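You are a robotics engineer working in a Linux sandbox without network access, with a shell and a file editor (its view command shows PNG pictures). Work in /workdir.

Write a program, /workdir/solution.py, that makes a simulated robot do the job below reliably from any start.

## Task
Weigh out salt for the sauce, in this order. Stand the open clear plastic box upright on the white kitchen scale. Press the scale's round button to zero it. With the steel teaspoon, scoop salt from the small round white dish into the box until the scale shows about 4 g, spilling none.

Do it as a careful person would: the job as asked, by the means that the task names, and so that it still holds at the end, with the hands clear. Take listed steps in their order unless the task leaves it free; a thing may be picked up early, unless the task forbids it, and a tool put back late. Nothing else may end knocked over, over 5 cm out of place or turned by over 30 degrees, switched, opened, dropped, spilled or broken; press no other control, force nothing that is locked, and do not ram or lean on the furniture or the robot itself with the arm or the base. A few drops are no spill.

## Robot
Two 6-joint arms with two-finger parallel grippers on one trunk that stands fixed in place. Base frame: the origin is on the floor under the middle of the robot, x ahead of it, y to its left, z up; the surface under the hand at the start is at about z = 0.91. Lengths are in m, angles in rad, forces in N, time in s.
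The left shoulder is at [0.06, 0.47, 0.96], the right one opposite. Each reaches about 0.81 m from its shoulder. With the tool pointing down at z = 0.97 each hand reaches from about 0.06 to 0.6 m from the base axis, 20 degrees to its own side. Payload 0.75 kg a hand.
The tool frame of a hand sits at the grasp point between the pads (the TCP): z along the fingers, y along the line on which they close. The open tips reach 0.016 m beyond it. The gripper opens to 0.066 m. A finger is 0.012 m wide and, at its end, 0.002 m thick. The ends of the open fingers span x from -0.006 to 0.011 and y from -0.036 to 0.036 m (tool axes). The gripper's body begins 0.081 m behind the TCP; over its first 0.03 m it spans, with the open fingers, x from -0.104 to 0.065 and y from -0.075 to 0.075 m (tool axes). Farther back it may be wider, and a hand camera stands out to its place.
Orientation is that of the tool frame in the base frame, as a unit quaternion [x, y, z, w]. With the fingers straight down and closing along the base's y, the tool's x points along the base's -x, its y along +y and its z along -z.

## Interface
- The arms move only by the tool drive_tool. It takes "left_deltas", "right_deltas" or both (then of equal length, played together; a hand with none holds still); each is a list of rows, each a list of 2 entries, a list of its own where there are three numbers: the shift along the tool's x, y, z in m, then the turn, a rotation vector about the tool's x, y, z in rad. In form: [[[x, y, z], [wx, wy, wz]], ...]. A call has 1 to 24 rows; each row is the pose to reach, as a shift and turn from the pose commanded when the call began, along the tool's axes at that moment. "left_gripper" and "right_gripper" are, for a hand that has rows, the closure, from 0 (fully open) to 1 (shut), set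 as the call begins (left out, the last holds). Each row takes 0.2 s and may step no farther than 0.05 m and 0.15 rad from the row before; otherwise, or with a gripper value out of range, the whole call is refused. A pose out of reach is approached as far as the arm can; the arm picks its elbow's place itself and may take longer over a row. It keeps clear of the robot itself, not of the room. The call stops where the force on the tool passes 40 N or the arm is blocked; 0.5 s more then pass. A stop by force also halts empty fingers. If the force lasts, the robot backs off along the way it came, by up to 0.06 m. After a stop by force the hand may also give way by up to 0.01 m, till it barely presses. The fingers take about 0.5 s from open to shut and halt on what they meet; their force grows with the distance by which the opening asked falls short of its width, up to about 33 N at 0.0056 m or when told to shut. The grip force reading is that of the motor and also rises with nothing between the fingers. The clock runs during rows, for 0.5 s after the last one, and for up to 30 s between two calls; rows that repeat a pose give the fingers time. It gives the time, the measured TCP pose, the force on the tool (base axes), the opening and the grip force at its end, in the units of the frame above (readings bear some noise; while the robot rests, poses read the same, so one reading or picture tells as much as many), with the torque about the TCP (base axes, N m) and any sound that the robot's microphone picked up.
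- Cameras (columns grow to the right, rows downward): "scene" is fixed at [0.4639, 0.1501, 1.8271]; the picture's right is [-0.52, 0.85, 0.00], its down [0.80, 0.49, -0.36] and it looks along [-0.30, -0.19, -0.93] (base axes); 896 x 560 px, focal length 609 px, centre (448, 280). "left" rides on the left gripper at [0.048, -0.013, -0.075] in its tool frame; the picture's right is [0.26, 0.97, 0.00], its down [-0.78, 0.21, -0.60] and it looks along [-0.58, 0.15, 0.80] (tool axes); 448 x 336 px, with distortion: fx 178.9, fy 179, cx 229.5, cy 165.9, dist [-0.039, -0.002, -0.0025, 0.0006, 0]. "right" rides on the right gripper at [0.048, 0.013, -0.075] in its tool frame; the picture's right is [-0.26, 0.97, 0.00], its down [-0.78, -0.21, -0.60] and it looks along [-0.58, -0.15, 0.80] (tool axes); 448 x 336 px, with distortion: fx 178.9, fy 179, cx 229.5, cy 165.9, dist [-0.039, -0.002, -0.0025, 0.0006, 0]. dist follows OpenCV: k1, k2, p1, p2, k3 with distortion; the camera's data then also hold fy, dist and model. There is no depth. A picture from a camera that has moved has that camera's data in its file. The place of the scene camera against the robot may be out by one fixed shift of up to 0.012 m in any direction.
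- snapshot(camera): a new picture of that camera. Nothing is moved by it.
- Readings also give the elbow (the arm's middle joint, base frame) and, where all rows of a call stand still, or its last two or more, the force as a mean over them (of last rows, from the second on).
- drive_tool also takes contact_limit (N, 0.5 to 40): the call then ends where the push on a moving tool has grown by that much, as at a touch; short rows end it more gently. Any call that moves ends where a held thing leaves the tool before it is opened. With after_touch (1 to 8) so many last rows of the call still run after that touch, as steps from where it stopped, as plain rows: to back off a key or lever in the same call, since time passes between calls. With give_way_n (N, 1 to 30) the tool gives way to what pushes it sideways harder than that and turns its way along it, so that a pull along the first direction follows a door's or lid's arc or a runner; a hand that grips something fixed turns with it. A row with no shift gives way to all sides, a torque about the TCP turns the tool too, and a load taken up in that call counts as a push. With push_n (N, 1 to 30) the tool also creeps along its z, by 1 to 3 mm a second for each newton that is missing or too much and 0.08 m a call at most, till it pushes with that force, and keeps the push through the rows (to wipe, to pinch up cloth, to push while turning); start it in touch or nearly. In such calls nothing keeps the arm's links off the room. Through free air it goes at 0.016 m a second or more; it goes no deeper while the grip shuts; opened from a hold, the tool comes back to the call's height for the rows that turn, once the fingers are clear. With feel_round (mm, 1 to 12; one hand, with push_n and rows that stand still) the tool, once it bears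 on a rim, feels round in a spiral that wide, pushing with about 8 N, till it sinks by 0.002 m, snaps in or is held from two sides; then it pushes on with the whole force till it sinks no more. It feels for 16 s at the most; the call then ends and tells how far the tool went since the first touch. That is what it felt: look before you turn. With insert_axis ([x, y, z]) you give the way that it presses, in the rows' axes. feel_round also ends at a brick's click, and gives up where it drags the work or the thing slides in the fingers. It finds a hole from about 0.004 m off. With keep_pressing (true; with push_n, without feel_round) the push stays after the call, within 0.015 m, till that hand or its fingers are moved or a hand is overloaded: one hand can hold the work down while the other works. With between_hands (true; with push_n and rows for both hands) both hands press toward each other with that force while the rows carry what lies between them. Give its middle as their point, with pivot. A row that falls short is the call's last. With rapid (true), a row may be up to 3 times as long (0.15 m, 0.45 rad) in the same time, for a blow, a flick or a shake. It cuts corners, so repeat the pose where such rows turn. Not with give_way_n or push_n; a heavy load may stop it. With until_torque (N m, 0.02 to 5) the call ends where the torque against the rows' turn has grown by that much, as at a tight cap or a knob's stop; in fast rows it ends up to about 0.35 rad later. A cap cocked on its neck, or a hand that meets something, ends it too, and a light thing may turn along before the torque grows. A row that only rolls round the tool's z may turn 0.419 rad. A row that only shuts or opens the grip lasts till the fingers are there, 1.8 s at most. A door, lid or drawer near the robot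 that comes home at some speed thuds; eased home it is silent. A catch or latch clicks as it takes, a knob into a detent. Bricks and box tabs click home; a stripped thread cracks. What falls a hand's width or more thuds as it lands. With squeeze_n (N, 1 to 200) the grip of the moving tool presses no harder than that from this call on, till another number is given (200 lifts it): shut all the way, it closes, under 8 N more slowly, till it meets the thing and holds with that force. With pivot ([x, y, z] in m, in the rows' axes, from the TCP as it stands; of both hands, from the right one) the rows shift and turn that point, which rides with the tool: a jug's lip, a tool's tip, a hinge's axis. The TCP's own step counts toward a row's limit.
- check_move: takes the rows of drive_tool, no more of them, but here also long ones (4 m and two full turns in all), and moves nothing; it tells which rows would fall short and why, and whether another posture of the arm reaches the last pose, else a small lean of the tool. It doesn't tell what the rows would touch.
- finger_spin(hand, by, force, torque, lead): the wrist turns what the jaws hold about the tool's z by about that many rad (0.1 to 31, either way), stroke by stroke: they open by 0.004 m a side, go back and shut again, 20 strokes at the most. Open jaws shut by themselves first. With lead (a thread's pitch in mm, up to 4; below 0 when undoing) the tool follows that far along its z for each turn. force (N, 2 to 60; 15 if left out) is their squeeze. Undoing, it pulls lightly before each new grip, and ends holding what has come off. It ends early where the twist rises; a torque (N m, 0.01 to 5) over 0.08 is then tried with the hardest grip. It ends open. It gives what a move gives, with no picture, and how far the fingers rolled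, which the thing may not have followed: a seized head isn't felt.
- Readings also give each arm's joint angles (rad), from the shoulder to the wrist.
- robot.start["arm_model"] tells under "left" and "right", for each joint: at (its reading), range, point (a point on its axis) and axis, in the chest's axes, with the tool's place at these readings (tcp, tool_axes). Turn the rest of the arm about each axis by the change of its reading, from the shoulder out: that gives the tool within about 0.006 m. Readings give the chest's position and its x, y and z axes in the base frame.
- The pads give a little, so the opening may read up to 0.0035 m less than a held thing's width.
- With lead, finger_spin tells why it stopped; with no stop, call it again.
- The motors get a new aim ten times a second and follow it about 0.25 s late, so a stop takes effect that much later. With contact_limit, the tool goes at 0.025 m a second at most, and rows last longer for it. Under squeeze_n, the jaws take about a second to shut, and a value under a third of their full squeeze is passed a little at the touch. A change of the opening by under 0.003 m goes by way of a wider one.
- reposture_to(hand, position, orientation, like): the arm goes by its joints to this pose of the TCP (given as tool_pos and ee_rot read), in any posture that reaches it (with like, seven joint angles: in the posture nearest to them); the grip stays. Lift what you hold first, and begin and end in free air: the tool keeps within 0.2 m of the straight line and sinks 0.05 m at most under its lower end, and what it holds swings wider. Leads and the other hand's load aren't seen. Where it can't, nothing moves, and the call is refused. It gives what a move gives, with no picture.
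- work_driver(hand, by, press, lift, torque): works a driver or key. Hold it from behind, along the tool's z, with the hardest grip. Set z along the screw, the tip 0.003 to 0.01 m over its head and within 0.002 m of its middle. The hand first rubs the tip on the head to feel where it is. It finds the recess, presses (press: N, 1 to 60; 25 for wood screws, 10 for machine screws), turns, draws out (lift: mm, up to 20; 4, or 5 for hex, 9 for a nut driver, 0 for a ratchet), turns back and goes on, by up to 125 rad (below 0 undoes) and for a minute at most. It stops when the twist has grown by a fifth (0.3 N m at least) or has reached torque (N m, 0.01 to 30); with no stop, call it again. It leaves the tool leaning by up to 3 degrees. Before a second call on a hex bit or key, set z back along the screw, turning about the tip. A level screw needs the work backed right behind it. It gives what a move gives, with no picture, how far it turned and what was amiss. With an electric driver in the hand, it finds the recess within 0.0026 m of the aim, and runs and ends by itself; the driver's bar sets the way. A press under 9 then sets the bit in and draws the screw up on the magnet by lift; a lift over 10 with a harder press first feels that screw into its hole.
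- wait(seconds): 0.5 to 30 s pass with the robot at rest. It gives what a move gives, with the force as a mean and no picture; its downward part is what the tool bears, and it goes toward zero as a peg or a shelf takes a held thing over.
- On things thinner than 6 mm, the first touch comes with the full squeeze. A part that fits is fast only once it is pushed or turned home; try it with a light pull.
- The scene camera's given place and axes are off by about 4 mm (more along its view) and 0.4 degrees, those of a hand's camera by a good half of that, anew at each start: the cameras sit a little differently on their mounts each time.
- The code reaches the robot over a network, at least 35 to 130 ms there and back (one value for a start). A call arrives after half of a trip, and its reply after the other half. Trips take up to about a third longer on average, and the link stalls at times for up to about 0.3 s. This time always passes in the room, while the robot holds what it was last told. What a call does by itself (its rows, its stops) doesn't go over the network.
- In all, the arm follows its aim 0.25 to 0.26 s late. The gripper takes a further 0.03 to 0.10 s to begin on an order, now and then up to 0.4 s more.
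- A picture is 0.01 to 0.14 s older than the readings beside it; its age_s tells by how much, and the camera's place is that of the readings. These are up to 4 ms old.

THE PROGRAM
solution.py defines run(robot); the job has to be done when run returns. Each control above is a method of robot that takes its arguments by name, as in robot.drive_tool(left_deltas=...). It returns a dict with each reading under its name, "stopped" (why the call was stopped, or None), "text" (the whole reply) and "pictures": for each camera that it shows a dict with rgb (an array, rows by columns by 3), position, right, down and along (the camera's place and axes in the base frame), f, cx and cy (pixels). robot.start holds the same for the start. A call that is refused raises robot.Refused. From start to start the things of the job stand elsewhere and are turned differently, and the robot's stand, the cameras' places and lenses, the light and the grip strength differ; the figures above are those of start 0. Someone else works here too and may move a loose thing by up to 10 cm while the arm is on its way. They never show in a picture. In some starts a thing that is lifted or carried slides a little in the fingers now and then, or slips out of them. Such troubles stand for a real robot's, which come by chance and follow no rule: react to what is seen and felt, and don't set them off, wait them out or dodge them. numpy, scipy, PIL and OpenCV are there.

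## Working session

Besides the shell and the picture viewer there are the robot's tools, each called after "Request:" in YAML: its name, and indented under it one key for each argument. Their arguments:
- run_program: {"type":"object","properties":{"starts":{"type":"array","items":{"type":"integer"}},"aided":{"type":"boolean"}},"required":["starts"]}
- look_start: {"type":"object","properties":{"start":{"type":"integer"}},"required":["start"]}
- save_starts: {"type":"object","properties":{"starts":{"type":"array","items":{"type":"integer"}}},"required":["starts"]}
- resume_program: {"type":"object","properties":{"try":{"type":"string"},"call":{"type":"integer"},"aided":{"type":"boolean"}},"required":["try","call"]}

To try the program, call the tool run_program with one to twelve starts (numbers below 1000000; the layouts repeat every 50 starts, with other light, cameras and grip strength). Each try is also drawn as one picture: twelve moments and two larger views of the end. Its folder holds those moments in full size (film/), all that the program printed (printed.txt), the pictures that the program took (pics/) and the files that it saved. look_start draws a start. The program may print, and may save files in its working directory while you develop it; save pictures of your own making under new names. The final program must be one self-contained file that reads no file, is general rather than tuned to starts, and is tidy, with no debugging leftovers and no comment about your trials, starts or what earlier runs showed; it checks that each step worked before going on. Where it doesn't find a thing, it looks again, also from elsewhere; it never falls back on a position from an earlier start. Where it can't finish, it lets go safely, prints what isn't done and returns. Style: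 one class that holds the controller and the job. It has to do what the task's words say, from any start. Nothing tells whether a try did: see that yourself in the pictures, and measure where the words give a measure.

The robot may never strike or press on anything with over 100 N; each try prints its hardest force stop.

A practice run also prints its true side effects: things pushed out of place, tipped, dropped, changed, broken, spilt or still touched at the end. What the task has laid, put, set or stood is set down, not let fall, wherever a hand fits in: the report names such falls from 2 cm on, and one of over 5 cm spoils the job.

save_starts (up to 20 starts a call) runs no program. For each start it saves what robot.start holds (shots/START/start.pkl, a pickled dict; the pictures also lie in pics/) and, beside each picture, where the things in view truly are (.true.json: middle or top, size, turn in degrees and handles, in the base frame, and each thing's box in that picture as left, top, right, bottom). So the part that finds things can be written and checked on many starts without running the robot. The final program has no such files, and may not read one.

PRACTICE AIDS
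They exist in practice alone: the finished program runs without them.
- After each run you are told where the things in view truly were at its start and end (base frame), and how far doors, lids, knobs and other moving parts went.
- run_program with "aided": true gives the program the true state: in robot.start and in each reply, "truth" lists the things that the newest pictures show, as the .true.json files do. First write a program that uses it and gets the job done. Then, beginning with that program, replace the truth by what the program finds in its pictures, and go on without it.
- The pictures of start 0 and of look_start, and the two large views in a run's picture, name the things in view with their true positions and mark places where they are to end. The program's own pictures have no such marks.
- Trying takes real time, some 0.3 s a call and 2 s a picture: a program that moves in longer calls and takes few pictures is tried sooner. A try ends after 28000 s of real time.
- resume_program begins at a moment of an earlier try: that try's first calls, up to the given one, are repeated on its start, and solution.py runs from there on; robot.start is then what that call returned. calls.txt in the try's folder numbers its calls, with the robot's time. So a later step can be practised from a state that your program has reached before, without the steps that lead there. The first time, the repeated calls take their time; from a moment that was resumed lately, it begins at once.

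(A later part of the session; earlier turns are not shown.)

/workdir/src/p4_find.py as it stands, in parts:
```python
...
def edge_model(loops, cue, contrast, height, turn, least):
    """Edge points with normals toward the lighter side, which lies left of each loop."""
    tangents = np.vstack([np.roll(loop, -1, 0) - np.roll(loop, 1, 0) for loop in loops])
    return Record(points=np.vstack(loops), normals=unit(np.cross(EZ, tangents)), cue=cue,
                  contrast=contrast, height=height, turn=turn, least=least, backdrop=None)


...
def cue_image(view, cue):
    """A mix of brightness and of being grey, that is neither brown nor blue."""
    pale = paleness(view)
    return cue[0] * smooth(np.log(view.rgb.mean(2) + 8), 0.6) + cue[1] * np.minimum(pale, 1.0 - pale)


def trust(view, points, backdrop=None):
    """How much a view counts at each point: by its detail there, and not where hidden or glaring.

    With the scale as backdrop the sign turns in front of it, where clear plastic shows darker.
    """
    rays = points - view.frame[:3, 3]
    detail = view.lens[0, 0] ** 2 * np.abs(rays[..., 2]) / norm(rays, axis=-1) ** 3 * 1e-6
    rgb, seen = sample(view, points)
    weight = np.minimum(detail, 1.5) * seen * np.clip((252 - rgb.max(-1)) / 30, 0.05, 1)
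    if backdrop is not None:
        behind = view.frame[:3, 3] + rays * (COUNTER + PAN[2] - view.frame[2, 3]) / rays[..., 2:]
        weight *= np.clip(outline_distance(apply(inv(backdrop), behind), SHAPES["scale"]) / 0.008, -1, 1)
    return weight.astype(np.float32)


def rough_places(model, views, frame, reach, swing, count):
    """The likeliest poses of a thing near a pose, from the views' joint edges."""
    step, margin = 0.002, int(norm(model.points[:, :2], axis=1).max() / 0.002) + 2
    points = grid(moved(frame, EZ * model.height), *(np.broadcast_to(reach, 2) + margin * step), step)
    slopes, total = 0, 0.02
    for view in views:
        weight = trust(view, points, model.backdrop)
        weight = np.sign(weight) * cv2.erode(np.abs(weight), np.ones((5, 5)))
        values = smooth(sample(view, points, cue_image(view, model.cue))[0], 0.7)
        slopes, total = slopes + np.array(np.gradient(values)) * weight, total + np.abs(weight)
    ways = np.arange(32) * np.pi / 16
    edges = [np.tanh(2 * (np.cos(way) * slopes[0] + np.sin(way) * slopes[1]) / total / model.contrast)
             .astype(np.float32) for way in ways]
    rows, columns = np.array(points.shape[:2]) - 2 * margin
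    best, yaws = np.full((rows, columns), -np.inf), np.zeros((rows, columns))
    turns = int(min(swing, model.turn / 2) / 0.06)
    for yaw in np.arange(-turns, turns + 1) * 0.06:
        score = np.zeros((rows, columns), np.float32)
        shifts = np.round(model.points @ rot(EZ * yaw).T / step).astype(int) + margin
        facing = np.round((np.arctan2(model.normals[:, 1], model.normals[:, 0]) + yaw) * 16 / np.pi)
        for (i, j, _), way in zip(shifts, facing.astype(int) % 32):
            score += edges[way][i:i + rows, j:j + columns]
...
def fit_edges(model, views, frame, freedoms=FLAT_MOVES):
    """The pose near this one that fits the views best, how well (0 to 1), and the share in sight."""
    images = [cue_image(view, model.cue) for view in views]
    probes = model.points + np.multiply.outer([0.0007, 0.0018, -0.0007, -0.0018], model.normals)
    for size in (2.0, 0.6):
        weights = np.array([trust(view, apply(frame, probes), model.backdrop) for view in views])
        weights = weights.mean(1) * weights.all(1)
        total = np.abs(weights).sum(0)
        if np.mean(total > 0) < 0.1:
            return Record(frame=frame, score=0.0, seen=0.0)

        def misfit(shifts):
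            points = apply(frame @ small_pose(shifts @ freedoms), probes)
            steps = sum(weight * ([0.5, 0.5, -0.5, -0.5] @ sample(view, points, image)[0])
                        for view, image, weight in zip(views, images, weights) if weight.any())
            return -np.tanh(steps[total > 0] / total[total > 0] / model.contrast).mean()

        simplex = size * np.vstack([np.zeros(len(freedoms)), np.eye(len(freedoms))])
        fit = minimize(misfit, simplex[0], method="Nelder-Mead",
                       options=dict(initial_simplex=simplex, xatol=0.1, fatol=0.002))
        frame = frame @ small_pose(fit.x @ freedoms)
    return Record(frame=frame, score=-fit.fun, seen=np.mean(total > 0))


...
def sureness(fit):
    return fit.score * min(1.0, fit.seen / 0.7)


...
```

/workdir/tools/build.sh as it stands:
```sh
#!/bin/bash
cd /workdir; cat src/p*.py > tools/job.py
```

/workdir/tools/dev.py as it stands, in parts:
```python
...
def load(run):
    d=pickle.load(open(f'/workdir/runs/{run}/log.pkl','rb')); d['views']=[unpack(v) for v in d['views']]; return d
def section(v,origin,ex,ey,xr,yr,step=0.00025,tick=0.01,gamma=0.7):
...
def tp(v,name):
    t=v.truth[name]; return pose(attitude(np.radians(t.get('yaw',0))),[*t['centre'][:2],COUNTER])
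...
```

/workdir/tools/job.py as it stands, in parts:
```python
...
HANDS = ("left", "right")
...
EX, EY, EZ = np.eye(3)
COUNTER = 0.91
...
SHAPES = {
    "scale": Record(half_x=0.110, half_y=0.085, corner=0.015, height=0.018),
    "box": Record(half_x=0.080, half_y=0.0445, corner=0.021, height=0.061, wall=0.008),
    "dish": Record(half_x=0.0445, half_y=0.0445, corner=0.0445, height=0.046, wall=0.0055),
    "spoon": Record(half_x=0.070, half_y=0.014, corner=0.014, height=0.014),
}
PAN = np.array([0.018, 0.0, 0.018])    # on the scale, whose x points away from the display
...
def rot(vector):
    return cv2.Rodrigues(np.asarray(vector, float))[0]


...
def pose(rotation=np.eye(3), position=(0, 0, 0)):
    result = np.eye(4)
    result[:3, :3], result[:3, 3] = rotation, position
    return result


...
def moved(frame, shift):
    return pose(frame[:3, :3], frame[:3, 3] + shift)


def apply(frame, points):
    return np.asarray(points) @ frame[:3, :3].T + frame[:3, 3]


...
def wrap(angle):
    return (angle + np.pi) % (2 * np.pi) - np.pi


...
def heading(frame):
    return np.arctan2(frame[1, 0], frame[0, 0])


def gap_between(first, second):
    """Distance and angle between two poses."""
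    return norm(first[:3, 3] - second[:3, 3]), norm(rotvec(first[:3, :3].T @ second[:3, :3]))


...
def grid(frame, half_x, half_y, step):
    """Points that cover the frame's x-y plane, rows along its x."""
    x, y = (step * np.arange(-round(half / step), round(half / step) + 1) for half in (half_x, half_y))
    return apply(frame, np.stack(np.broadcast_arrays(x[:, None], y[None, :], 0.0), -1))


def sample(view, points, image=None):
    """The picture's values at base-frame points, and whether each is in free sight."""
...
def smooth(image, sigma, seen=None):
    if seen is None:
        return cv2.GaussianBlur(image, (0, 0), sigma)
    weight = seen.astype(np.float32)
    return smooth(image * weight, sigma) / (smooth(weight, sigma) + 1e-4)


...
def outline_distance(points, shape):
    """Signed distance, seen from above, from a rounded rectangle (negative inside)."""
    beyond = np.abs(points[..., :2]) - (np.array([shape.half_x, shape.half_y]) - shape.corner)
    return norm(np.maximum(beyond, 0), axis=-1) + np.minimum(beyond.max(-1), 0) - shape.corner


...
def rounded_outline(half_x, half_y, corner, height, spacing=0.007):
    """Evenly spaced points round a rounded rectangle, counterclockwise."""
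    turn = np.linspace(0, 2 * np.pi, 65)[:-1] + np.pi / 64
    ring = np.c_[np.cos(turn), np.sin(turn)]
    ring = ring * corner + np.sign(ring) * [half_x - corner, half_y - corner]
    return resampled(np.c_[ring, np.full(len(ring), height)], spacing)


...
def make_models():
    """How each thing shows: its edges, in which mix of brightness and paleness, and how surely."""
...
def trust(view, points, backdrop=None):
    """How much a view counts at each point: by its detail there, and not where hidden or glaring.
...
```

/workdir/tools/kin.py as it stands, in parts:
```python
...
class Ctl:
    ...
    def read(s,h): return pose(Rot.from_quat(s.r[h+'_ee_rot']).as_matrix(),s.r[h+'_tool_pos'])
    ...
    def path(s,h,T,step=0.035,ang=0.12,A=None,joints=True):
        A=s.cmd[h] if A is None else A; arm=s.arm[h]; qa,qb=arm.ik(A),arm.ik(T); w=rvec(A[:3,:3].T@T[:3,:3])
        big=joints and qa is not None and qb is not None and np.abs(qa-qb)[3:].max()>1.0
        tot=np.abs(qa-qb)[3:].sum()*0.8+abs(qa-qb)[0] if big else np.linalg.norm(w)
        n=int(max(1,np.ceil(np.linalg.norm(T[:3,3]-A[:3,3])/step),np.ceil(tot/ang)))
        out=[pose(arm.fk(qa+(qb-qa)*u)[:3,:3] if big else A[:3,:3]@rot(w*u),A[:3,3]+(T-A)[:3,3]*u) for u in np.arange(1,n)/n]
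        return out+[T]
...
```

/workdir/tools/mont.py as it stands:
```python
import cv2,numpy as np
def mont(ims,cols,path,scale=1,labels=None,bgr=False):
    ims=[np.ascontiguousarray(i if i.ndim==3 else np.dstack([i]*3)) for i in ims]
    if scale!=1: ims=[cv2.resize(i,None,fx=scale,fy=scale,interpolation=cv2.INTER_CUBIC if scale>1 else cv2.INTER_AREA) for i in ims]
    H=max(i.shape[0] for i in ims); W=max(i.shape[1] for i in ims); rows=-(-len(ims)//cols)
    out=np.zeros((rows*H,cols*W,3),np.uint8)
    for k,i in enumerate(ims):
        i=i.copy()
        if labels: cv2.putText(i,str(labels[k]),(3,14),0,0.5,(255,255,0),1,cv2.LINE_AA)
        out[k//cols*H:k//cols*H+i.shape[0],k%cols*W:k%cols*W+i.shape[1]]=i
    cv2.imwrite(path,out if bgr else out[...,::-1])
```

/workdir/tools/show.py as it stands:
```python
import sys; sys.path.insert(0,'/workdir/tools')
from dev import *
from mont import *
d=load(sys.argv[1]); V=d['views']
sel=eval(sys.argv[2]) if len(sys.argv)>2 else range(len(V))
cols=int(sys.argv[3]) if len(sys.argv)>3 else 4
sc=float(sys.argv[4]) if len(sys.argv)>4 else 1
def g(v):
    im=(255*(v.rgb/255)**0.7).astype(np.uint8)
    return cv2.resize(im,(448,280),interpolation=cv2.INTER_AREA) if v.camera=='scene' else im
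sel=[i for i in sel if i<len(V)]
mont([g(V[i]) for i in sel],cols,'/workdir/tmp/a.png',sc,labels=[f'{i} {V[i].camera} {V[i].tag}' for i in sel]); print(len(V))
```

```bash
cd /workdir; for s in 0 1 3 6; do echo == $s; cut -c1-170 runs/012_start$s/notes.txt; done; python3 tools/show.py 012_start0 "range(13,25)" 4 1
```

```text
== 0
   0     0s survey view 0
  33    97s   fit scale score 0.91 seen 1.00 [ 0.4042 -0.0294  0.91  ] 0 True ([0.4, -0.03, 0.919], -90.0, 0)
  33    97s   fit box score 0.92 seen 1.00 [ 0.3127 -0.229   0.91  ] 69 True ([0.308, -0.23, 0.94], 69.0, 0)
  33    97s   fit dish score 0.88 seen 1.00 [0.3457 0.1236 0.91  ] 3 True ([0.341, 0.123, 0.933], 97.0, 0)
  33    97s   fit spoon score 0.82 seen 1.00 [0.3616 0.225  0.91  ] 169 True ([0.357, 0.225, 0.917], 169.0, 0)
  33    97s move_box view 13
  33    97s find scale view 13
  37   119s   fit scale score 0.88 seen 0.93 [ 0.4044 -0.0293  0.91  ] -0 True ([0.4, -0.03, 0.919], -90.0, 0)
  37   119s find box view 15
  41   127s   fit box score 0.88 seen 1.00 [ 0.3112 -0.2295  0.91  ] 69 True ([0.308, -0.23, 0.94], 69.0, 0)
  41   127s take right view 17
  47   136s   unmoved box True score 0.78 seen 0.80 d 2.1
  52   145s   hold gap 0.0025 f 33 F [1.3, -0.4, 1.9]
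  53   147s   hold gap 0.0027 f 33 F [-1.2, -3.4, -5.2]
  54   151s   hold gap 0.0027 f 33 F [-7.9, -12.0, -6.2]
  56   151s   unmoved scale True score 0.83 seen 0.55 d 0.8
  56   151s set_down right view 21
  60   158s find box view 21
  64   166s   fit box score 0.27 seen 1.00 [ 0.4146 -0.0324  0.928 ] 88 False ([0.415, -0.027, 0.958], 89.0, 0)
  66   171s   fit box score 0.53 seen 1.00 [ 0.5238 -0.2779  0.91  ] -0 False ([0.415, -0.027, 0.958], 89.0, 0)
  70   181s   fit box score 0.37 seen 1.00 [ 0.4223 -0.0326  0.928 ] 95 False ([0.415, -0.027, 0.958], 89.0, 0)
  71   186s look_round view 26
 106   265s   fit box score 0.36 seen 1.00 [ 0.6781 -0.0728  0.91  ] -83 False ([0.367, -0.021, 0.958], 89.0, 0)
 110   280s   fit box score 0.15 seen 1.00 [ 0.4341 -0.0446  0.928 ] 99 False ([0.367, -0.021, 0.958], 89.0, 0)
 111   285s look_round view 45
 146   363s   fit box score 0.40 seen 1.00 [0.4017 0.3571 0.91  ] 2 False ([0.367, -0.021, 0.958], 89.0, 0)
 150   376s   fit box score 0.13 seen 1.00 [ 0.432  -0.0306  0.928 ] 87 False ([0.367, -0.021, 0.958], 89.0, 0)
 150   376s GAVE UP most recent call last): |   File "/workdir/tools/job.py", line 1230, in move_box |     self.find("box", "right") |     ~~~~~~~~~^^^^^^^^^^^^^^^^ |   F
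 150   376s clear_hands view 64
== 1
   0     0s survey view 0
  33    97s   fit scale score 0.92 seen 1.00 [ 0.3976 -0.0293  0.91  ] 0 True ([0.4, -0.03, 0.919], -90.0, 0)
  33    97s   fit box score 0.93 seen 1.00 [ 0.3267 -0.2462  0.91  ] 25 True ([0.329, -0.247, 0.94], -155.0, 0)
  33    97s   fit dish score 0.85 seen 1.00 [0.2754 0.142  0.91  ] -5 True ([0.278, 0.141, 0.933], -74.0, 0)
  33    97s   fit spoon score 0.78 seen 1.00 [0.4588 0.2659 0.91  ] -142 True ([0.46, 0.264, 0.918], -143.0, 13)
  33    97s move_box view 13
  33    97s find scale view 13
  37   118s   fit scale score 0.90 seen 0.91 [ 0.3977 -0.0291  0.91  ] -0 True ([0.4, -0.03, 0.919], -90.0, 0)
  37   118s find box view 15
  41   127s   fit box score 0.85 seen 1.00 [ 0.3261 -0.248   0.91  ] 25 True ([0.329, -0.247, 0.94], -155.0, 0)
  41   127s take right view 17
  48   137s   unmoved box True score 0.76 seen 0.58 d 2.7
  51   143s   hold gap 0.0029 f 21 F [2.9, 4.6, 3.4]
  52   145s   hold gap 0.0025 f 21 F [1.3, -0.3, -3.6]
  53   149s   hold gap 0.0025 f 21 F [-2.1, -4.5, -3.4]
  55   149s   unmoved scale True score 0.90 seen 0.56 d 0.3
  55   149s set_down right view 21
  62   159s find box view 21
  66   167s   fit box score 0.41 seen 1.00 [ 0.4113 -0.0273  0.928 ] 88 False ([0.416, -0.029, 0.958], -89.0, 0)
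  69   174s   fit box score 0.53 seen 1.00 [ 0.6784 -0.0848  0.91  ] -85 False ([0.416, -0.029, 0.958], -89.0, 0)
  73   184s   fit box score 0.42 seen 1.00 [ 0.4114 -0.0272  0.928 ] 88 False ([0.416, -0.029, 0.958], -89.0, 0)
  75   191s look_round view 26
 110   268s   fit box score 0.48 seen 1.00 [0.3753 0.3546 0.91  ] -0 False ([0.416, -0.029, 0.958], -89.0, 0)
 114   282s   fit box score 0.41 seen 1.00 [ 0.4114 -0.027   0.928 ] 89 False ([0.416, -0.029, 0.958], -89.0, 0)
 116   289s look_round view 45
 151   367s   fit box score 0.44 seen 1.00 [0.3768 0.3548 0.91  ] 2 False ([0.416, -0.029, 0.958], -89.0, 0)
 155   379s   fit box score 0.46 seen 1.00 [ 0.4141 -0.0266  0.928 ] 92 False ([0.416, -0.029, 0.958], -89.0, 0)
 155   379s GAVE UP most recent call last): |   File "/workdir/tools/job.py", line 1230, in move_box |     self.find("box", "right") |     ~~~~~~~~~^^^^^^^^^^^^^^^^ |   F
 155   379s clear_hands view 64
== 3
   0     0s survey view 0
  33    96s   fit scale score 0.89 seen 1.00 [ 0.5025 -0.0316  0.91  ] -0 True ([0.5, -0.03, 0.919], -90.0, 0)
  33    96s   fit box score 0.82 seen 1.00 [ 0.5705 -0.2459  0.91  ] -50 True ([0.57, -0.244, 0.94], 130.0, 0)
  33    96s   fit dish score 0.85 seen 1.00 [0.5234 0.1184 0.91  ] -1 True ([0.52, 0.12, 0.933], 80.0, 0)
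  33    96s   fit spoon score 0.70 seen 1.00 [0.6232 0.2358 0.91  ] 76 True ([0.619, 0.24, 0.917], 76.0, 0)
  33    96s move_box view 13
  33    96s find scale view 13
  37   116s   fit scale score 0.90 seen 0.83 [ 0.5026 -0.0314  0.91  ] -1 True ([0.5, -0.03, 0.919], -90.0, 0)
  37   116s find box view 15
  41   124s   fit box score 0.86 seen 1.00 [ 0.57   -0.2457  0.91  ] -51 True ([0.57, -0.244, 0.94], 130.0, 0)
  41   124s take right view 17
  49   138s   unmoved box True score 0.73 seen 0.74 d 1.7
  55   148s   hold gap 0.0030 f 28 F [6.4, 1.9, 3.0]
  56   150s   hold gap 0.0026 f 28 F [1.0, -0.1, -0.2]
  57   154s   hold gap 0.0025 f 28 F [-13.7, -11.5, -7.6]
  59   154s   unmoved scale True score 0.91 seen 0.59 d 0.6
  59   154s set_down right view 21
  66   166s find box view 21
  70   172s   fit box score 0.35 seen 1.00 [ 0.5137 -0.0301  0.928 ] -95 False ([0.519, -0.03, 0.958], 90.0, 0)
  72   178s   fit box score 0.47 seen 1.00 [ 0.518  -0.0317  0.928 ] 89 False ([0.519, -0.03, 0.958], 90.0, 0)
  76   188s   fit box score 0.36 seen 0.99 [ 0.5141 -0.0297  0.928 ] -94 False ([0.519, -0.03, 0.958], 90.0, 0)
  77   194s look_round view 26
 112   272s   fit box score 0.37 seen 1.00 [0.4162 0.3998 0.91  ] -90 False ([0.519, -0.03, 0.958], 90.0, 0)
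 116   285s   fit box score 0.37 seen 0.98 [ 0.5142 -0.0294  0.928 ] -95 False ([0.519, -0.03, 0.958], 90.0, 0)
 117   291s look_round view 45
 152   369s   fit box score 0.38 seen 1.00 [0.4164 0.4009 0.91  ] -90 False ([0.519, -0.03, 0.958], 90.0, 0)
 156   381s   fit box score 0.39 seen 0.99 [ 0.514  -0.0298  0.928 ] -95 False ([0.519, -0.03, 0.958], 90.0, 0)
 156   381s GAVE UP most recent call last): |   File "/workdir/tools/job.py", line 1230, in move_box |     self.find("box", "right") |     ~~~~~~~~~^^^^^^^^^^^^^^^^ |   F
 156   381s clear_hands view 64
== 6
   0     0s survey view 0
  33    98s   fit scale score 0.91 seen 1.00 [ 0.4066 -0.0301  0.91  ] -0 True ([0.4, -0.03, 0.919], -90.0, 0)
  33    98s   fit box score 0.92 seen 1.00 [ 0.4588 -0.2781  0.91  ] -31 True ([0.453, -0.277, 0.94], -31.0, 0)
  33    98s   fit dish score 0.87 seen 1.00 [0.3925 0.1424 0.91  ] -1 True ([0.387, 0.142, 0.933], 88.0, 0)
  33    98s   fit spoon score 0.94 seen 1.00 [0.2974 0.1496 0.91  ] 110 True ([0.291, 0.149, 0.917], 110.0, 0)
  33    98s move_box view 13
  33    98s find scale view 13
  37   119s   fit scale score 0.89 seen 0.93 [ 0.4066 -0.0301  0.91  ] -0 True ([0.4, -0.03, 0.919], -90.0, 0)
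  37   119s find box view 15
  41   128s   fit box score 0.90 seen 1.00 [ 0.4589 -0.2791  0.91  ] -31 True ([0.453, -0.277, 0.94], -31.0, 0)
  41   128s take right view 17
  46   137s   unmoved box True score 0.87 seen 0.97 d 1.5
  49   143s   hold gap 0.0030 f 23 F [1.9, 1.1, 1.4]
  50   145s   hold gap 0.0027 f 23 F [-8.2, -2.8, -8.0]
  51   150s   hold gap 0.0027 f 23 F [-11.2, -17.0, -11.2]
  53   150s   unmoved scale True score 0.92 seen 0.63 d 0.6
  53   150s set_down right view 21
  60   161s find box view 21
  65   173s   fit box score 0.50 seen 1.00 [ 0.4202 -0.0287  0.928 ] -93 False ([0.418, -0.028, 0.958], -90.0, 0)
  68   180s   fit box score 0.45 seen 1.00 [0.2955 0.204  0.91  ] 89 False ([0.418, -0.028, 0.958], -90.0, 0)
  72   191s   fit box score 0.50 seen 1.00 [ 0.4199 -0.0285  0.928 ] -93 False ([0.418, -0.028, 0.958], -90.0, 0)
  74   198s look_round view 26
 109   276s   fit box score 0.39 seen 1.00 [0.6373 0.1702 0.91  ] -88 False ([0.418, -0.028, 0.958], -90.0, 0)
 113   290s   fit box score 0.48 seen 1.00 [ 0.4185 -0.0281  0.928 ] -89 False ([0.418, -0.028, 0.958], -90.0, 0)
 115   297s look_round view 45
 150   376s   fit box score 0.44 seen 0.98 [0.3814 0.3583 0.91  ] 2 False ([0.418, -0.028, 0.958], -90.0, 0)
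 154   389s   fit box score 0.48 seen 1.00 [ 0.4183 -0.0283  0.928 ] -90 False ([0.418, -0.028, 0.958], -90.0, 0)
 154   389s GAVE UP most recent call last): |   File "/workdir/tools/job.py", line 1230, in move_box |     self.find("box", "right") |     ~~~~~~~~~^^^^^^^^^^^^^^^^ |   F
 154   389s clear_hands view 64
64
```

View /workdir/tmp/a.png

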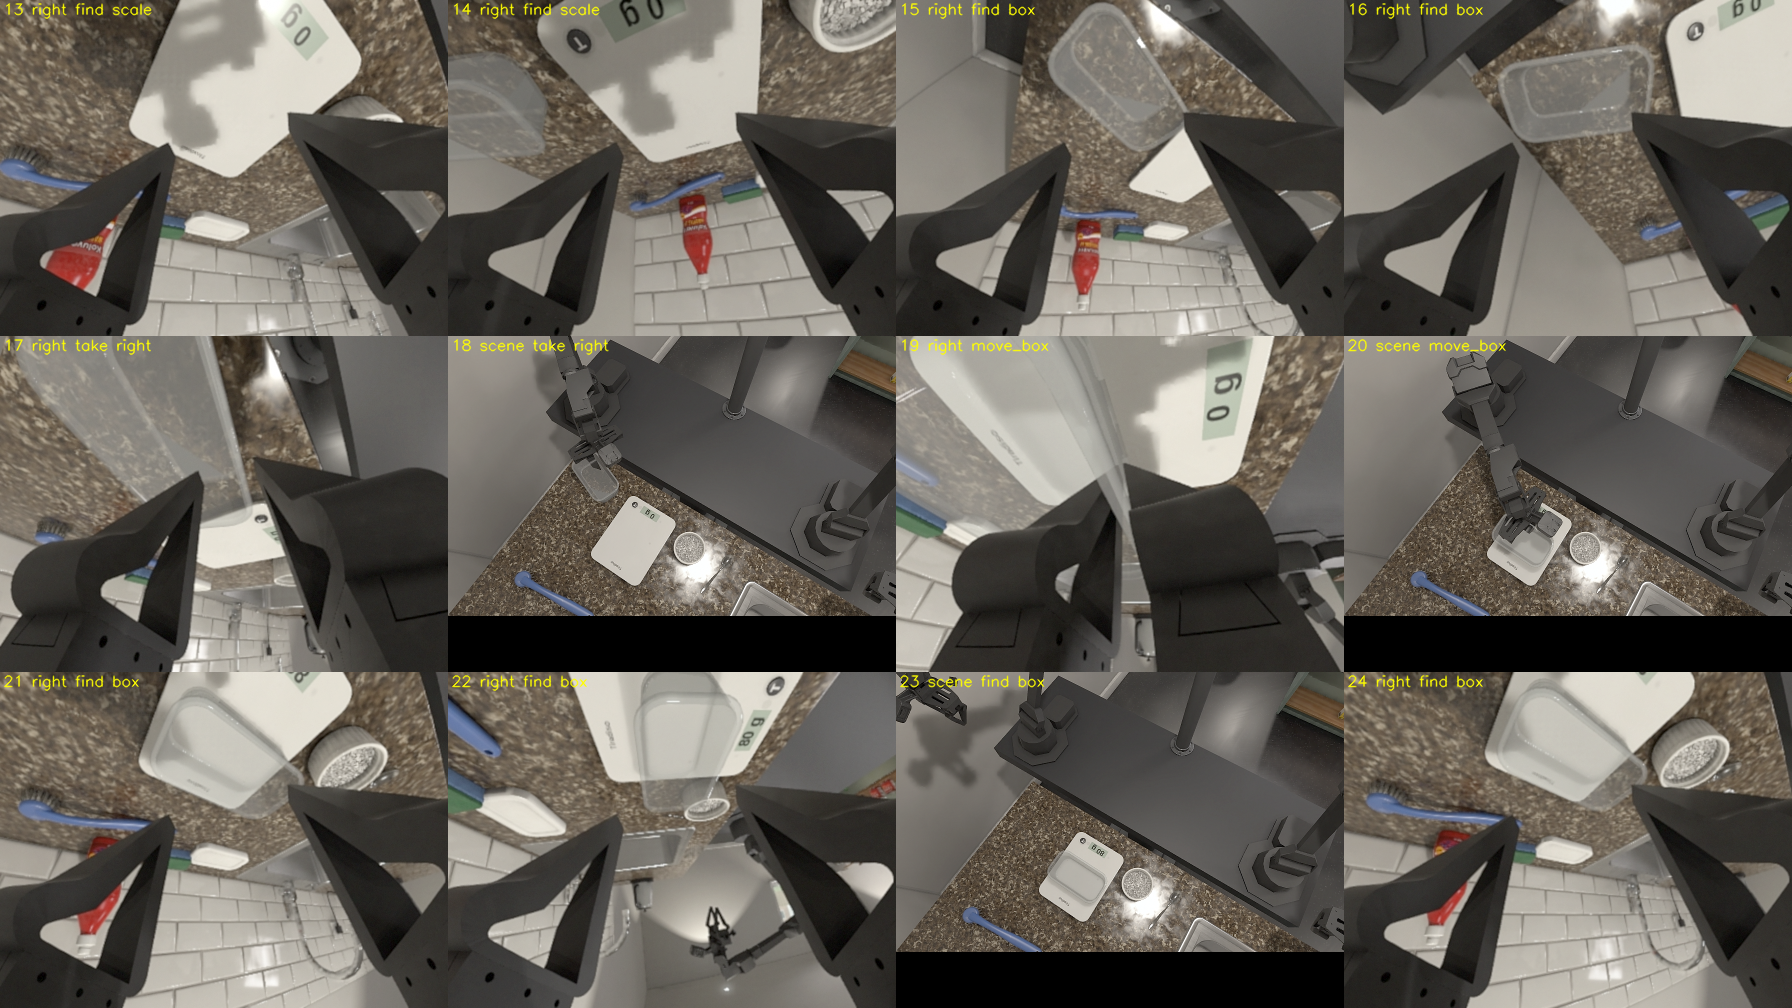

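```bash
cd /workdir && cat > tools/t7.py <<'E'
import sys; sys.path.insert(0,'/workdir/tools')
from dev import *
from mont import *
d=load('012_start0'); V=d['views']
for i,v in enumerate(V[21:46],21):
    print(i,v.n,v.camera,v.truth['food box']['centre'],{h:np.round(v.tools[h][:3,3],3).tolist() for h in HANDS})
ims=[]
for run in ('012_start0','012_start1','012_start3','012_start6'):
    V=load(run)['views']
    for k in (21,22,23):
        v=V[k]; B=tp(v,'food box'); c=B[:3,3]+EZ*(.018+.061)
        ims.append(section(v,c,B[:3,0],B[:3,1],(-.11,.11),(-.075,.075),step=.0004,tick=0,gamma=1.5))
mont(ims,3,'/workdir/tmp/a.png',1)
E
python3 tools/t7.py
```

```text
21 62 right [0.415, -0.027, 0.958] {'left': [0.265, 0.511, 1.17], 'right': [0.384, -0.073, 1.091]}
22 64 right [0.415, -0.027, 0.958] {'left': [0.265, 0.511, 1.17], 'right': [0.445, -0.106, 1.084]}
23 66 scene [0.415, -0.027, 0.958] {'left': [0.265, 0.511, 1.17], 'right': [0.259, -0.509, 1.168]}
24 68 right [0.415, -0.027, 0.958] {'left': [0.265, 0.512, 1.17], 'right': [0.385, -0.075, 1.101]}
25 70 right [0.415, -0.027, 0.958] {'left': [0.265, 0.511, 1.17], 'right': [0.446, -0.106, 1.085]}
26 73 left [0.415, -0.027, 0.958] {'left': [0.302, 0.282, 1.064], 'right': [0.258, -0.509, 1.171]}
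27 75 left [0.415, -0.027, 0.958] {'left': [0.33, 0.272, 1.065], 'right': [0.258, -0.509, 1.171]}
28 77 left [0.415, -0.027, 0.958] {'left': [0.337, 0.109, 1.059], 'right': [0.258, -0.509, 1.171]}
29 79 left [0.415, -0.027, 0.958] {'left': [0.362, 0.09, 1.066], 'right': [0.258, -0.509, 1.171]}
30 81 left [0.415, -0.027, 0.958] {'left': [0.475, 0.117, 1.048], 'right': [0.258, -0.509, 1.171]}
31 83 left [0.415, -0.027, 0.958] {'left': [0.529, 0.159, 1.033], 'right': [0.258, -0.509, 1.171]}
32 85 left [0.415, -0.027, 0.958] {'left': [0.488, 0.276, 1.059], 'right': [0.258, -0.509, 1.171]}
33 87 left [0.415, -0.027, 0.958] {'left': [0.52, 0.271, 1.065], 'right': [0.259, -0.509, 1.171]}
34 90 right [0.415, -0.027, 0.958] {'left': [0.257, 0.512, 1.171], 'right': [0.3, -0.284, 1.061]}
35 92 right [0.415, -0.027, 0.958] {'left': [0.257, 0.512, 1.171], 'right': [0.317, -0.256, 1.064]}
36 94 right [0.415, -0.027, 0.958] {'left': [0.257, 0.513, 1.171], 'right': [0.339, -0.108, 1.059]}
37 96 right [0.415, -0.027, 0.958] {'left': [0.257, 0.513, 1.171], 'right': [0.363, -0.091, 1.064]}
38 98 right [0.367, -0.021, 0.958] {'left': [0.257, 0.513, 1.171], 'right': [0.474, -0.117, 1.04]}
39 100 right [0.367, -0.021, 0.958] {'left': [0.257, 0.513, 1.171], 'right': [0.442, -0.056, 1.04]}
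40 102 right [0.367, -0.021, 0.958] {'left': [0.257, 0.513, 1.171], 'right': [0.487, -0.275, 1.055]}
41 104 right [0.367, -0.021, 0.958] {'left': [0.257, 0.513, 1.171], 'right': [0.518, -0.272, 1.065]}
42 106 scene [0.367, -0.021, 0.958] {'left': [0.257, 0.513, 1.171], 'right': [0.258, -0.51, 1.171]}
43 108 right [0.367, -0.021, 0.958] {'left': [0.257, 0.513, 1.171], 'right': [0.384, -0.078, 1.098]}
44 110 right [0.367, -0.021, 0.958] {'left': [0.257, 0.513, 1.171], 'right': [0.447, -0.105, 1.084]}
45 113 left [0.367, -0.021, 0.958] {'left': [0.301, 0.284, 1.066], 'right': [0.262, -0.509, 1.168]}
```

View /workdir/tmp/a.png

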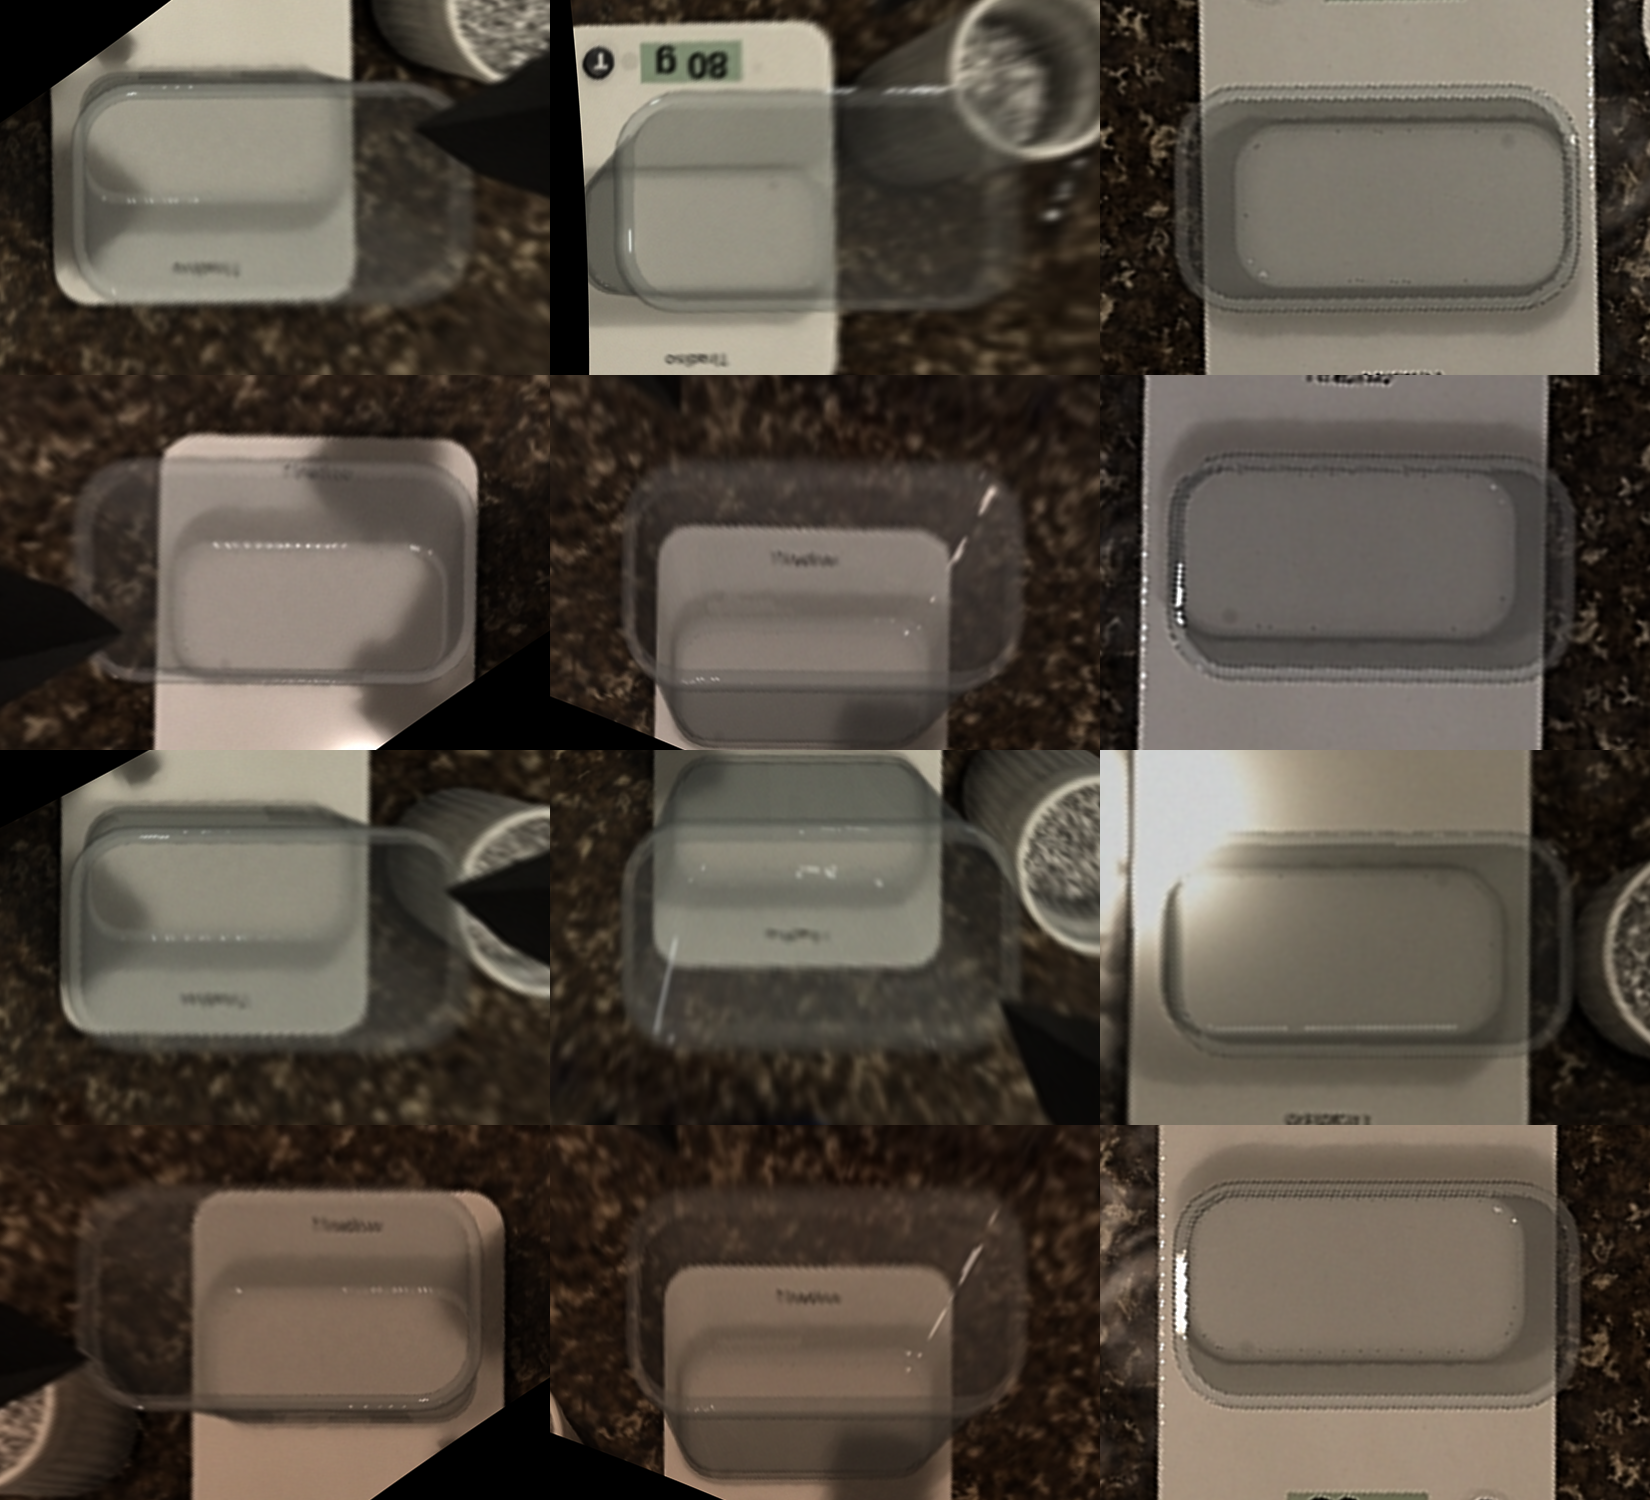

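```bash
cd /workdir && cat > tools/t8.py <<'E'
import sys; sys.path.insert(0,'/workdir/tools')
from dev import *
np.set_printoptions(linewidth=200,precision=3,suppress=True)
off={'012_start0':(.0044,.0007),'012_start1':(-.0023,.0009),'012_start3':(.0026,-.0014),'012_start6':(.0066,-.0001)}
m=make_models()['box']; n=len(rounded_outline(.08,.0445,.021,.061)); P,N=m.points[:n],m.normals[:n]
ds=np.arange(-6,12.1,1.5)/1000; print(ds*1000)
for run in off:
    V=load(run)['views']
    for ks in ([21,22,24,25,28,29,30,31,36,37],[23,42]):
      acc={True:[],False:[]}
      for k in ks:
        v=V[k]; B=moved(tp(v,'food box'),[*off[run],.018]); S=moved(tp(v,'kitchen scale')@pose(rot(EZ*np.pi/2)),[*off[run],0])
        pr=apply(B,P+np.multiply.outer(ds,N)); w=trust(v,pr,S); L=np.log(sample(v,pr)[0]+8)
        for white in (True,False):
            ok=(w<-.05).all(0) if white else (w>.05).all(0)
            acc[white]+=list((L-L[2])[:,ok].transpose(1,0,2))
      for white in (True,False):
        A=np.array(acc[white])
        if len(A)<5: continue
        br=A.mean(2); bl=A[...,2]-A[...,0]; gr=A[...,1]-A[...,0]
        print(run,V[ks[0]].camera,'white' if white else 'granite',len(A)); print('  bright',np.median(br,0),'sd %.3f'%br[:,6].std()); print('  blue  ',np.median(bl,0),'sd %.3f'%bl[:,6].std())
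E
python3 tools/t8.py
```

```text
[-6.  -4.5 -3.  -1.5  0.   1.5  3.   4.5  6.   7.5  9.  10.5 12. ]
012_start0 right white 210
  bright [0.002 0.    0.    0.058 0.137 0.149 0.145 0.17  0.203 0.23  0.236 0.238 0.238] sd 0.176
  blue   [-0.004 -0.004  0.     0.006  0.014  0.019  0.017  0.012  0.01   0.01   0.01   0.01   0.01 ] sd 0.019
012_start0 right granite 200
  bright [-0.013 -0.01   0.     0.017  0.056  0.113  0.188  0.227  0.233  0.243  0.261  0.265  0.256] sd 0.240
  blue   [-0.013 -0.008  0.     0.015  0.04   0.074  0.106  0.14   0.154  0.159  0.159  0.166  0.166] sd 0.085
012_start0 scene white 95
  bright [ 0.021  0.005  0.    -0.008 -0.119 -0.072 -0.028 -0.098 -0.205 -0.205 -0.158 -0.103 -0.095] sd 0.236
  blue   [0.002 0.    0.    0.003 0.005 0.021 0.026 0.021 0.013 0.013 0.013 0.014 0.014] sd 0.015
012_start1 right white 199
  bright [0.008 0.002 0.    0.006 0.093 0.11  0.112 0.105 0.104 0.115 0.095 0.128 0.154] sd 0.182
  blue   [-0.005 -0.003  0.     0.003  0.009  0.01   0.012  0.009  0.009  0.006  0.007  0.007  0.008] sd 0.021
012_start1 right granite 217
  bright [-0.014 -0.004  0.     0.029  0.116  0.216  0.312  0.351  0.362  0.367  0.356  0.35   0.333] sd 0.215
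  blue   [-0.018 -0.01   0.     0.025  0.07   0.127  0.171  0.184  0.18   0.184  0.185  0.188  0.185] sd 0.077
012_start1 scene white 100
  bright [-0.003 -0.006  0.    -0.04  -0.121 -0.081 -0.053 -0.113 -0.086 -0.091 -0.045 -0.043 -0.043] sd 0.100
  blue   [-0.001 -0.002  0.     0.003  0.011  0.021  0.024  0.019  0.013  0.01   0.009  0.009  0.011] sd 0.011
012_start3 right white 122
  bright [-0.026 -0.039  0.     0.076  0.116  0.116  0.12   0.177  0.204  0.201  0.201  0.199  0.203] sd 0.112
  blue   [-0.007 -0.004  0.     0.002 -0.    -0.004 -0.009 -0.016 -0.02  -0.023 -0.024 -0.024 -0.023] sd 0.016
012_start3 right granite 256
  bright [-0.032 -0.02   0.     0.025  0.062  0.124  0.191  0.219  0.229  0.227  0.243  0.253  0.254] sd 0.204
  blue   [-0.012 -0.009  0.     0.015  0.044  0.08   0.112  0.13   0.139  0.144  0.145  0.146  0.147] sd 0.077
012_start3 scene white 98
  bright [ 0.    -0.001  0.    -0.03  -0.078 -0.035 -0.019 -0.119 -0.174 -0.132 -0.016 -0.006 -0.007] sd 0.089
  blue   [-0.001 -0.001  0.     0.002  0.005  0.016  0.021  0.015  0.008  0.009  0.009  0.009  0.006] sd 0.024
012_start3 scene granite 24
  bright [ 0.143  0.107  0.    -0.039  0.177  0.522  0.548  0.54   0.33   0.181  0.221  0.212  0.19 ] sd 0.305
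  blue   [ 0.001 -0.001  0.     0.014  0.119  0.178  0.186  0.173  0.142  0.12   0.115  0.119  0.127] sd 0.090
012_start6 right white 158
  bright [ 0.02  -0.008  0.     0.082  0.157  0.166  0.168  0.202  0.257  0.281  0.283  0.29   0.295] sd 0.135
  blue   [-0.006 -0.005  0.     0.005  0.017  0.017  0.012  0.     0.004 -0.001 -0.004 -0.003 -0.004] sd 0.020
012_start6 right granite 232
  bright [-0.002 -0.004  0.     0.034  0.142  0.256  0.352  0.378  0.352  0.337  0.339  0.334  0.311] sd 0.233
  blue   [-0.014 -0.011  0.     0.03   0.088  0.157  0.188  0.199  0.199  0.198  0.2    0.202  0.196] sd 0.097
012_start6 scene white 94
  bright [-0.004 -0.004  0.    -0.005 -0.057 -0.086 -0.063 -0.121 -0.214 -0.235 -0.23  -0.231 -0.228] sd 0.039
  blue   [-0.002 -0.002  0.     0.003  0.007  0.023  0.027  0.019  0.01   0.014  0.012  0.01   0.011] sd 0.007
```

```bash
cd /workdir && python3 - <<'E'
p='src/p4_find.py'; s=open(p).read()
a=s.index('def trust('); b=s.index('def rough_places')
s=s[:a]+'''def trust(view, points):
    """How much a view counts at each point: by its detail there, and not where hidden or glaring."""
    rays = points - view.frame[:3, 3]
    detail = view.lens[0, 0] ** 2 * np.abs(rays[..., 2]) / norm(rays, axis=-1) ** 3 * 1e-6
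    rgb, seen = sample(view, points)
    return np.float32(np.minimum(detail, 1.5) * seen * np.clip((252 - rgb.max(-1)) / 30, 0.05, 1))


def backdrop_terms(view, points, scale):
    """The slopes of the rays to the points, and what lies behind: the scale (-1) or the counter (1)."""
    rays = points - view.frame[:3, 3]
    slopes = rays / np.maximum(-rays[..., 2:], 1e-3)
    behind = points + slopes * (points[..., 2:] - COUNTER - PAN[2])
    return slopes, np.clip(outline_distance(apply(inv(scale), behind), SHAPES["scale"]) / 0.008, -1, 1)


def polarity(slopes, behind, normals):
    """Clear plastic is lighter than the counter but darker than the scale, and its near wall darker still."""
    near = np.clip(((slopes * normals).sum(-1) - 0.25) / 0.15, -1, 1)
    return np.where(behind > 0, behind, -2 * behind * near)


'''+s[b:]
a=s.index('    slopes, total = 0, 0.02'); b=s.index('    rows, columns = np.array(points.shape')
s=s[:a]+'''    ways = np.c_[np.cos(np.arange(32) * np.pi / 16), np.sin(np.arange(32) * np.pi / 16), np.zeros(32)]
    edges, total = np.zeros((32, *points.shape[:2]), np.float32), 0.02
    for view in views:
        weight = cv2.erode(trust(view, points), np.ones((5, 5)))
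        values = smooth(sample(view, points, cue_image(view, model.cue))[0], 0.7)
        steps = np.tensordot(np.float32(ways[:, :2]), np.gradient(values) * weight, 1)
        if model.backdrop is not None:
            slopes, behind = backdrop_terms(view, points, model.backdrop)
            close = behind < 1
            steps[:, close] *= polarity(slopes[close], behind[close], ways[:, None])
        edges, total = edges + steps, total + weight
    edges = np.tanh(2 * edges / total / model.contrast)
'''+s[b:]
s=s.replace('''        weights = np.array([trust(view, apply(frame, probes), model.backdrop) for view in views])
        weights = weights.mean(1) * weights.all(1)
        total = np.abs(weights).sum(0)
''','''        weights = np.array([trust(view, apply(frame, probes)).min(0) for view in views])
        total = weights.sum(0)
        if model.backdrop is not None:
            weights *= [polarity(*backdrop_terms(view, apply(frame, model.points), model.backdrop),
                                 model.normals @ frame[:3, :3].T) for view in views]
''')
open(p,'w').write(s)
E
tools/build.sh; cat > tools/t9.py <<'E'
import sys,time; sys.path.insert(0,'/workdir/tools')
from dev import *
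off={'012_start0':(.0044,.0007),'012_start1':(-.0023,.0009),'012_start3':(.0026,-.0014),'012_start6':(.0066,-.0001)}
def variants():
    m=make_models()['box']; yield 'both',m
    sh=SHAPES['box']; o=rounded_outline(sh.half_x,sh.half_y,sh.corner,sh.height)
    yield 'outer',edge_model([o],(.6,1.),.08,.061,np.pi,.62)
for run in off:
    V=load(run)['views']
    for ks in ([21,22],[21,22,23],[23],[42],[43,44],list(range(45,62))):
        out=''
        for name,m in variants():
            v=V[ks[-1]]; B=moved(tp(v,'food box'),[*off[run],.018]); S=moved(tp(v,'kitchen scale')@pose(rot(EZ*np.pi/2)),[*off[run],0]); m.backdrop=S
            vs=[V[k] for k in ks]; t=time.time()
            fits=[fit_edges(m,vs,p) for p in rough_places(m,vs,S@pose(position=PAN),.07,np.pi,8)]
            for f in fits: f.d=gap_between(f.frame,B)[0]; f.a=abs(wrap(2*(heading(f.frame)-heading(B)))/2)
            good=[f for f in fits if f.d<.005 and f.a<.06]; bad=[f for f in fits if f.d>.012 or f.a>.15]
            g=max(good,key=sureness) if good else None
            out+=' | %s '%name+('%.2f seen %.2f d%.1f'%(g.score,g.seen,g.d*1000) if g else 'MISS')+' false %.2f %.0fs'%(max([sureness(f) for f in bad]+[0]),time.time()-t)
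        print(run,ks[:3],out)
E
python3 tools/t9.py
```

```text
012_start0 [21, 22]  | both MISS false 0.33 0s | outer 0.60 seen 1.00 d2.8 false 0.44 0s
012_start0 [21, 22, 23]  | both MISS false 0.31 1s | outer MISS false 0.46 1s
012_start0 [23]  | both 0.51 seen 1.00 d4.4 false 0.39 0s | outer MISS false 0.56 0s
012_start0 [42]  | both MISS false 0.44 0s | outer MISS false 0.44 0s
012_start0 [43, 44]  | both 0.50 seen 1.00 d3.3 false 0.37 0s | outer 0.67 seen 1.00 d1.9 false 0.53 0s
012_start0 [45, 46, 47]  | both 0.47 seen 1.00 d4.1 false 0.30 2s | outer 0.62 seen 1.00 d4.7 false 0.43 2s
012_start1 [21, 22]  | both 0.53 seen 1.00 d2.8 false 0.38 0s | outer 0.69 seen 1.00 d3.8 false 0.48 0s
012_start1 [21, 22, 23]  | both 0.55 seen 1.00 d2.8 false 0.35 0s | outer 0.69 seen 1.00 d0.4 false 0.43 0s
012_start1 [23]  | both MISS false 0.54 0s | outer 0.59 seen 1.00 d3.7 false 0.75 0s
012_start1 [42]  | both MISS false 0.55 0s | outer 0.51 seen 1.00 d3.4 false 0.75 0s
012_start1 [43, 44]  | both 0.54 seen 1.00 d2.9 false 0.36 0s | outer 0.70 seen 1.00 d4.4 false 0.44 0s
012_start1 [45, 46, 47]  | both 0.48 seen 1.00 d0.6 false 0.31 2s | outer 0.65 seen 1.00 d0.9 false 0.43 2s
012_start3 [21, 22]  | both 0.53 seen 1.00 d3.1 false 0.37 0s | outer 0.76 seen 1.00 d3.0 false 0.54 0s
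012_start3 [21, 22, 23]  | both 0.60 seen 1.00 d2.9 false 0.40 0s | outer 0.74 seen 1.00 d2.9 false 0.50 0s
012_start3 [23]  | both 0.53 seen 1.00 d3.6 false 0.33 0s | outer 0.57 seen 1.00 d3.5 false 0.37 0s
012_start3 [42]  | both 0.53 seen 1.00 d3.6 false 0.32 0s | outer 0.56 seen 1.00 d3.6 false 0.39 0s
012_start3 [43, 44]  | both 0.57 seen 0.96 d3.3 false 0.38 0s | outer 0.76 seen 0.97 d3.2 false 0.54 0s
012_start3 [45, 46, 47]  | both 0.58 seen 1.00 d2.8 false 0.31 2s | outer 0.73 seen 1.00 d2.7 false 0.44 2s
012_start6 [21, 22]  | both 0.66 seen 1.00 d1.2 false 0.37 0s | outer 0.86 seen 1.00 d1.3 false 0.52 0s
012_start6 [21, 22, 23]  | both 0.64 seen 1.00 d2.8 false 0.43 0s | outer 0.76 seen 1.00 d2.1 false 0.59 0s
012_start6 [23]  | both MISS false 0.58 0s | outer MISS false 0.77 0s
012_start6 [42]  | both MISS false 0.58 0s | outer MISS false 0.77 0s
012_start6 [43, 44]  | both 0.64 seen 1.00 d1.6 false 0.42 0s | outer 0.80 seen 1.00 d1.2 false 0.52 0s
012_start6 [45, 46, 47]  | both 0.63 seen 1.00 d0.8 false 0.40 2s | outer 0.86 seen 1.00 d0.8 false 0.57 2s
```

```bash
cd /workdir && cat > tools/t10.py <<'E'
import sys,time; sys.path.insert(0,'/workdir/tools')
from dev import *
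from mont import *
ims=[]
for run in ('012_start0','012_start1','012_start3','012_start6'):
    V=load(run)['views']
    for k in (23,21):
        v=V[k]; S=tp(v,'kitchen scale')@pose(rot(EZ*np.pi/2),[.018,0,.079]); P=grid(S,.09,.11,.0005)
        L=np.log(sample(v,P)[0]+8); b=smooth(L[...,2]-L[...,0],2.0); g=L.mean(2); ref=np.percentile(b[g>np.percentile(g,60)],30)
        ims.append(np.repeat(np.uint8(np.clip(100+(b-ref)*3000,0,255))[...,None],3,2))
        hp=smooth(g,1.2)-smooth(g,5); ims.append(np.repeat(np.uint8(np.clip(128+hp*2500,0,255))[...,None],3,2))
mont(ims,4,'/workdir/tmp/a.png',1)
E
python3 tools/t10.py
```

```text
(no output)
```

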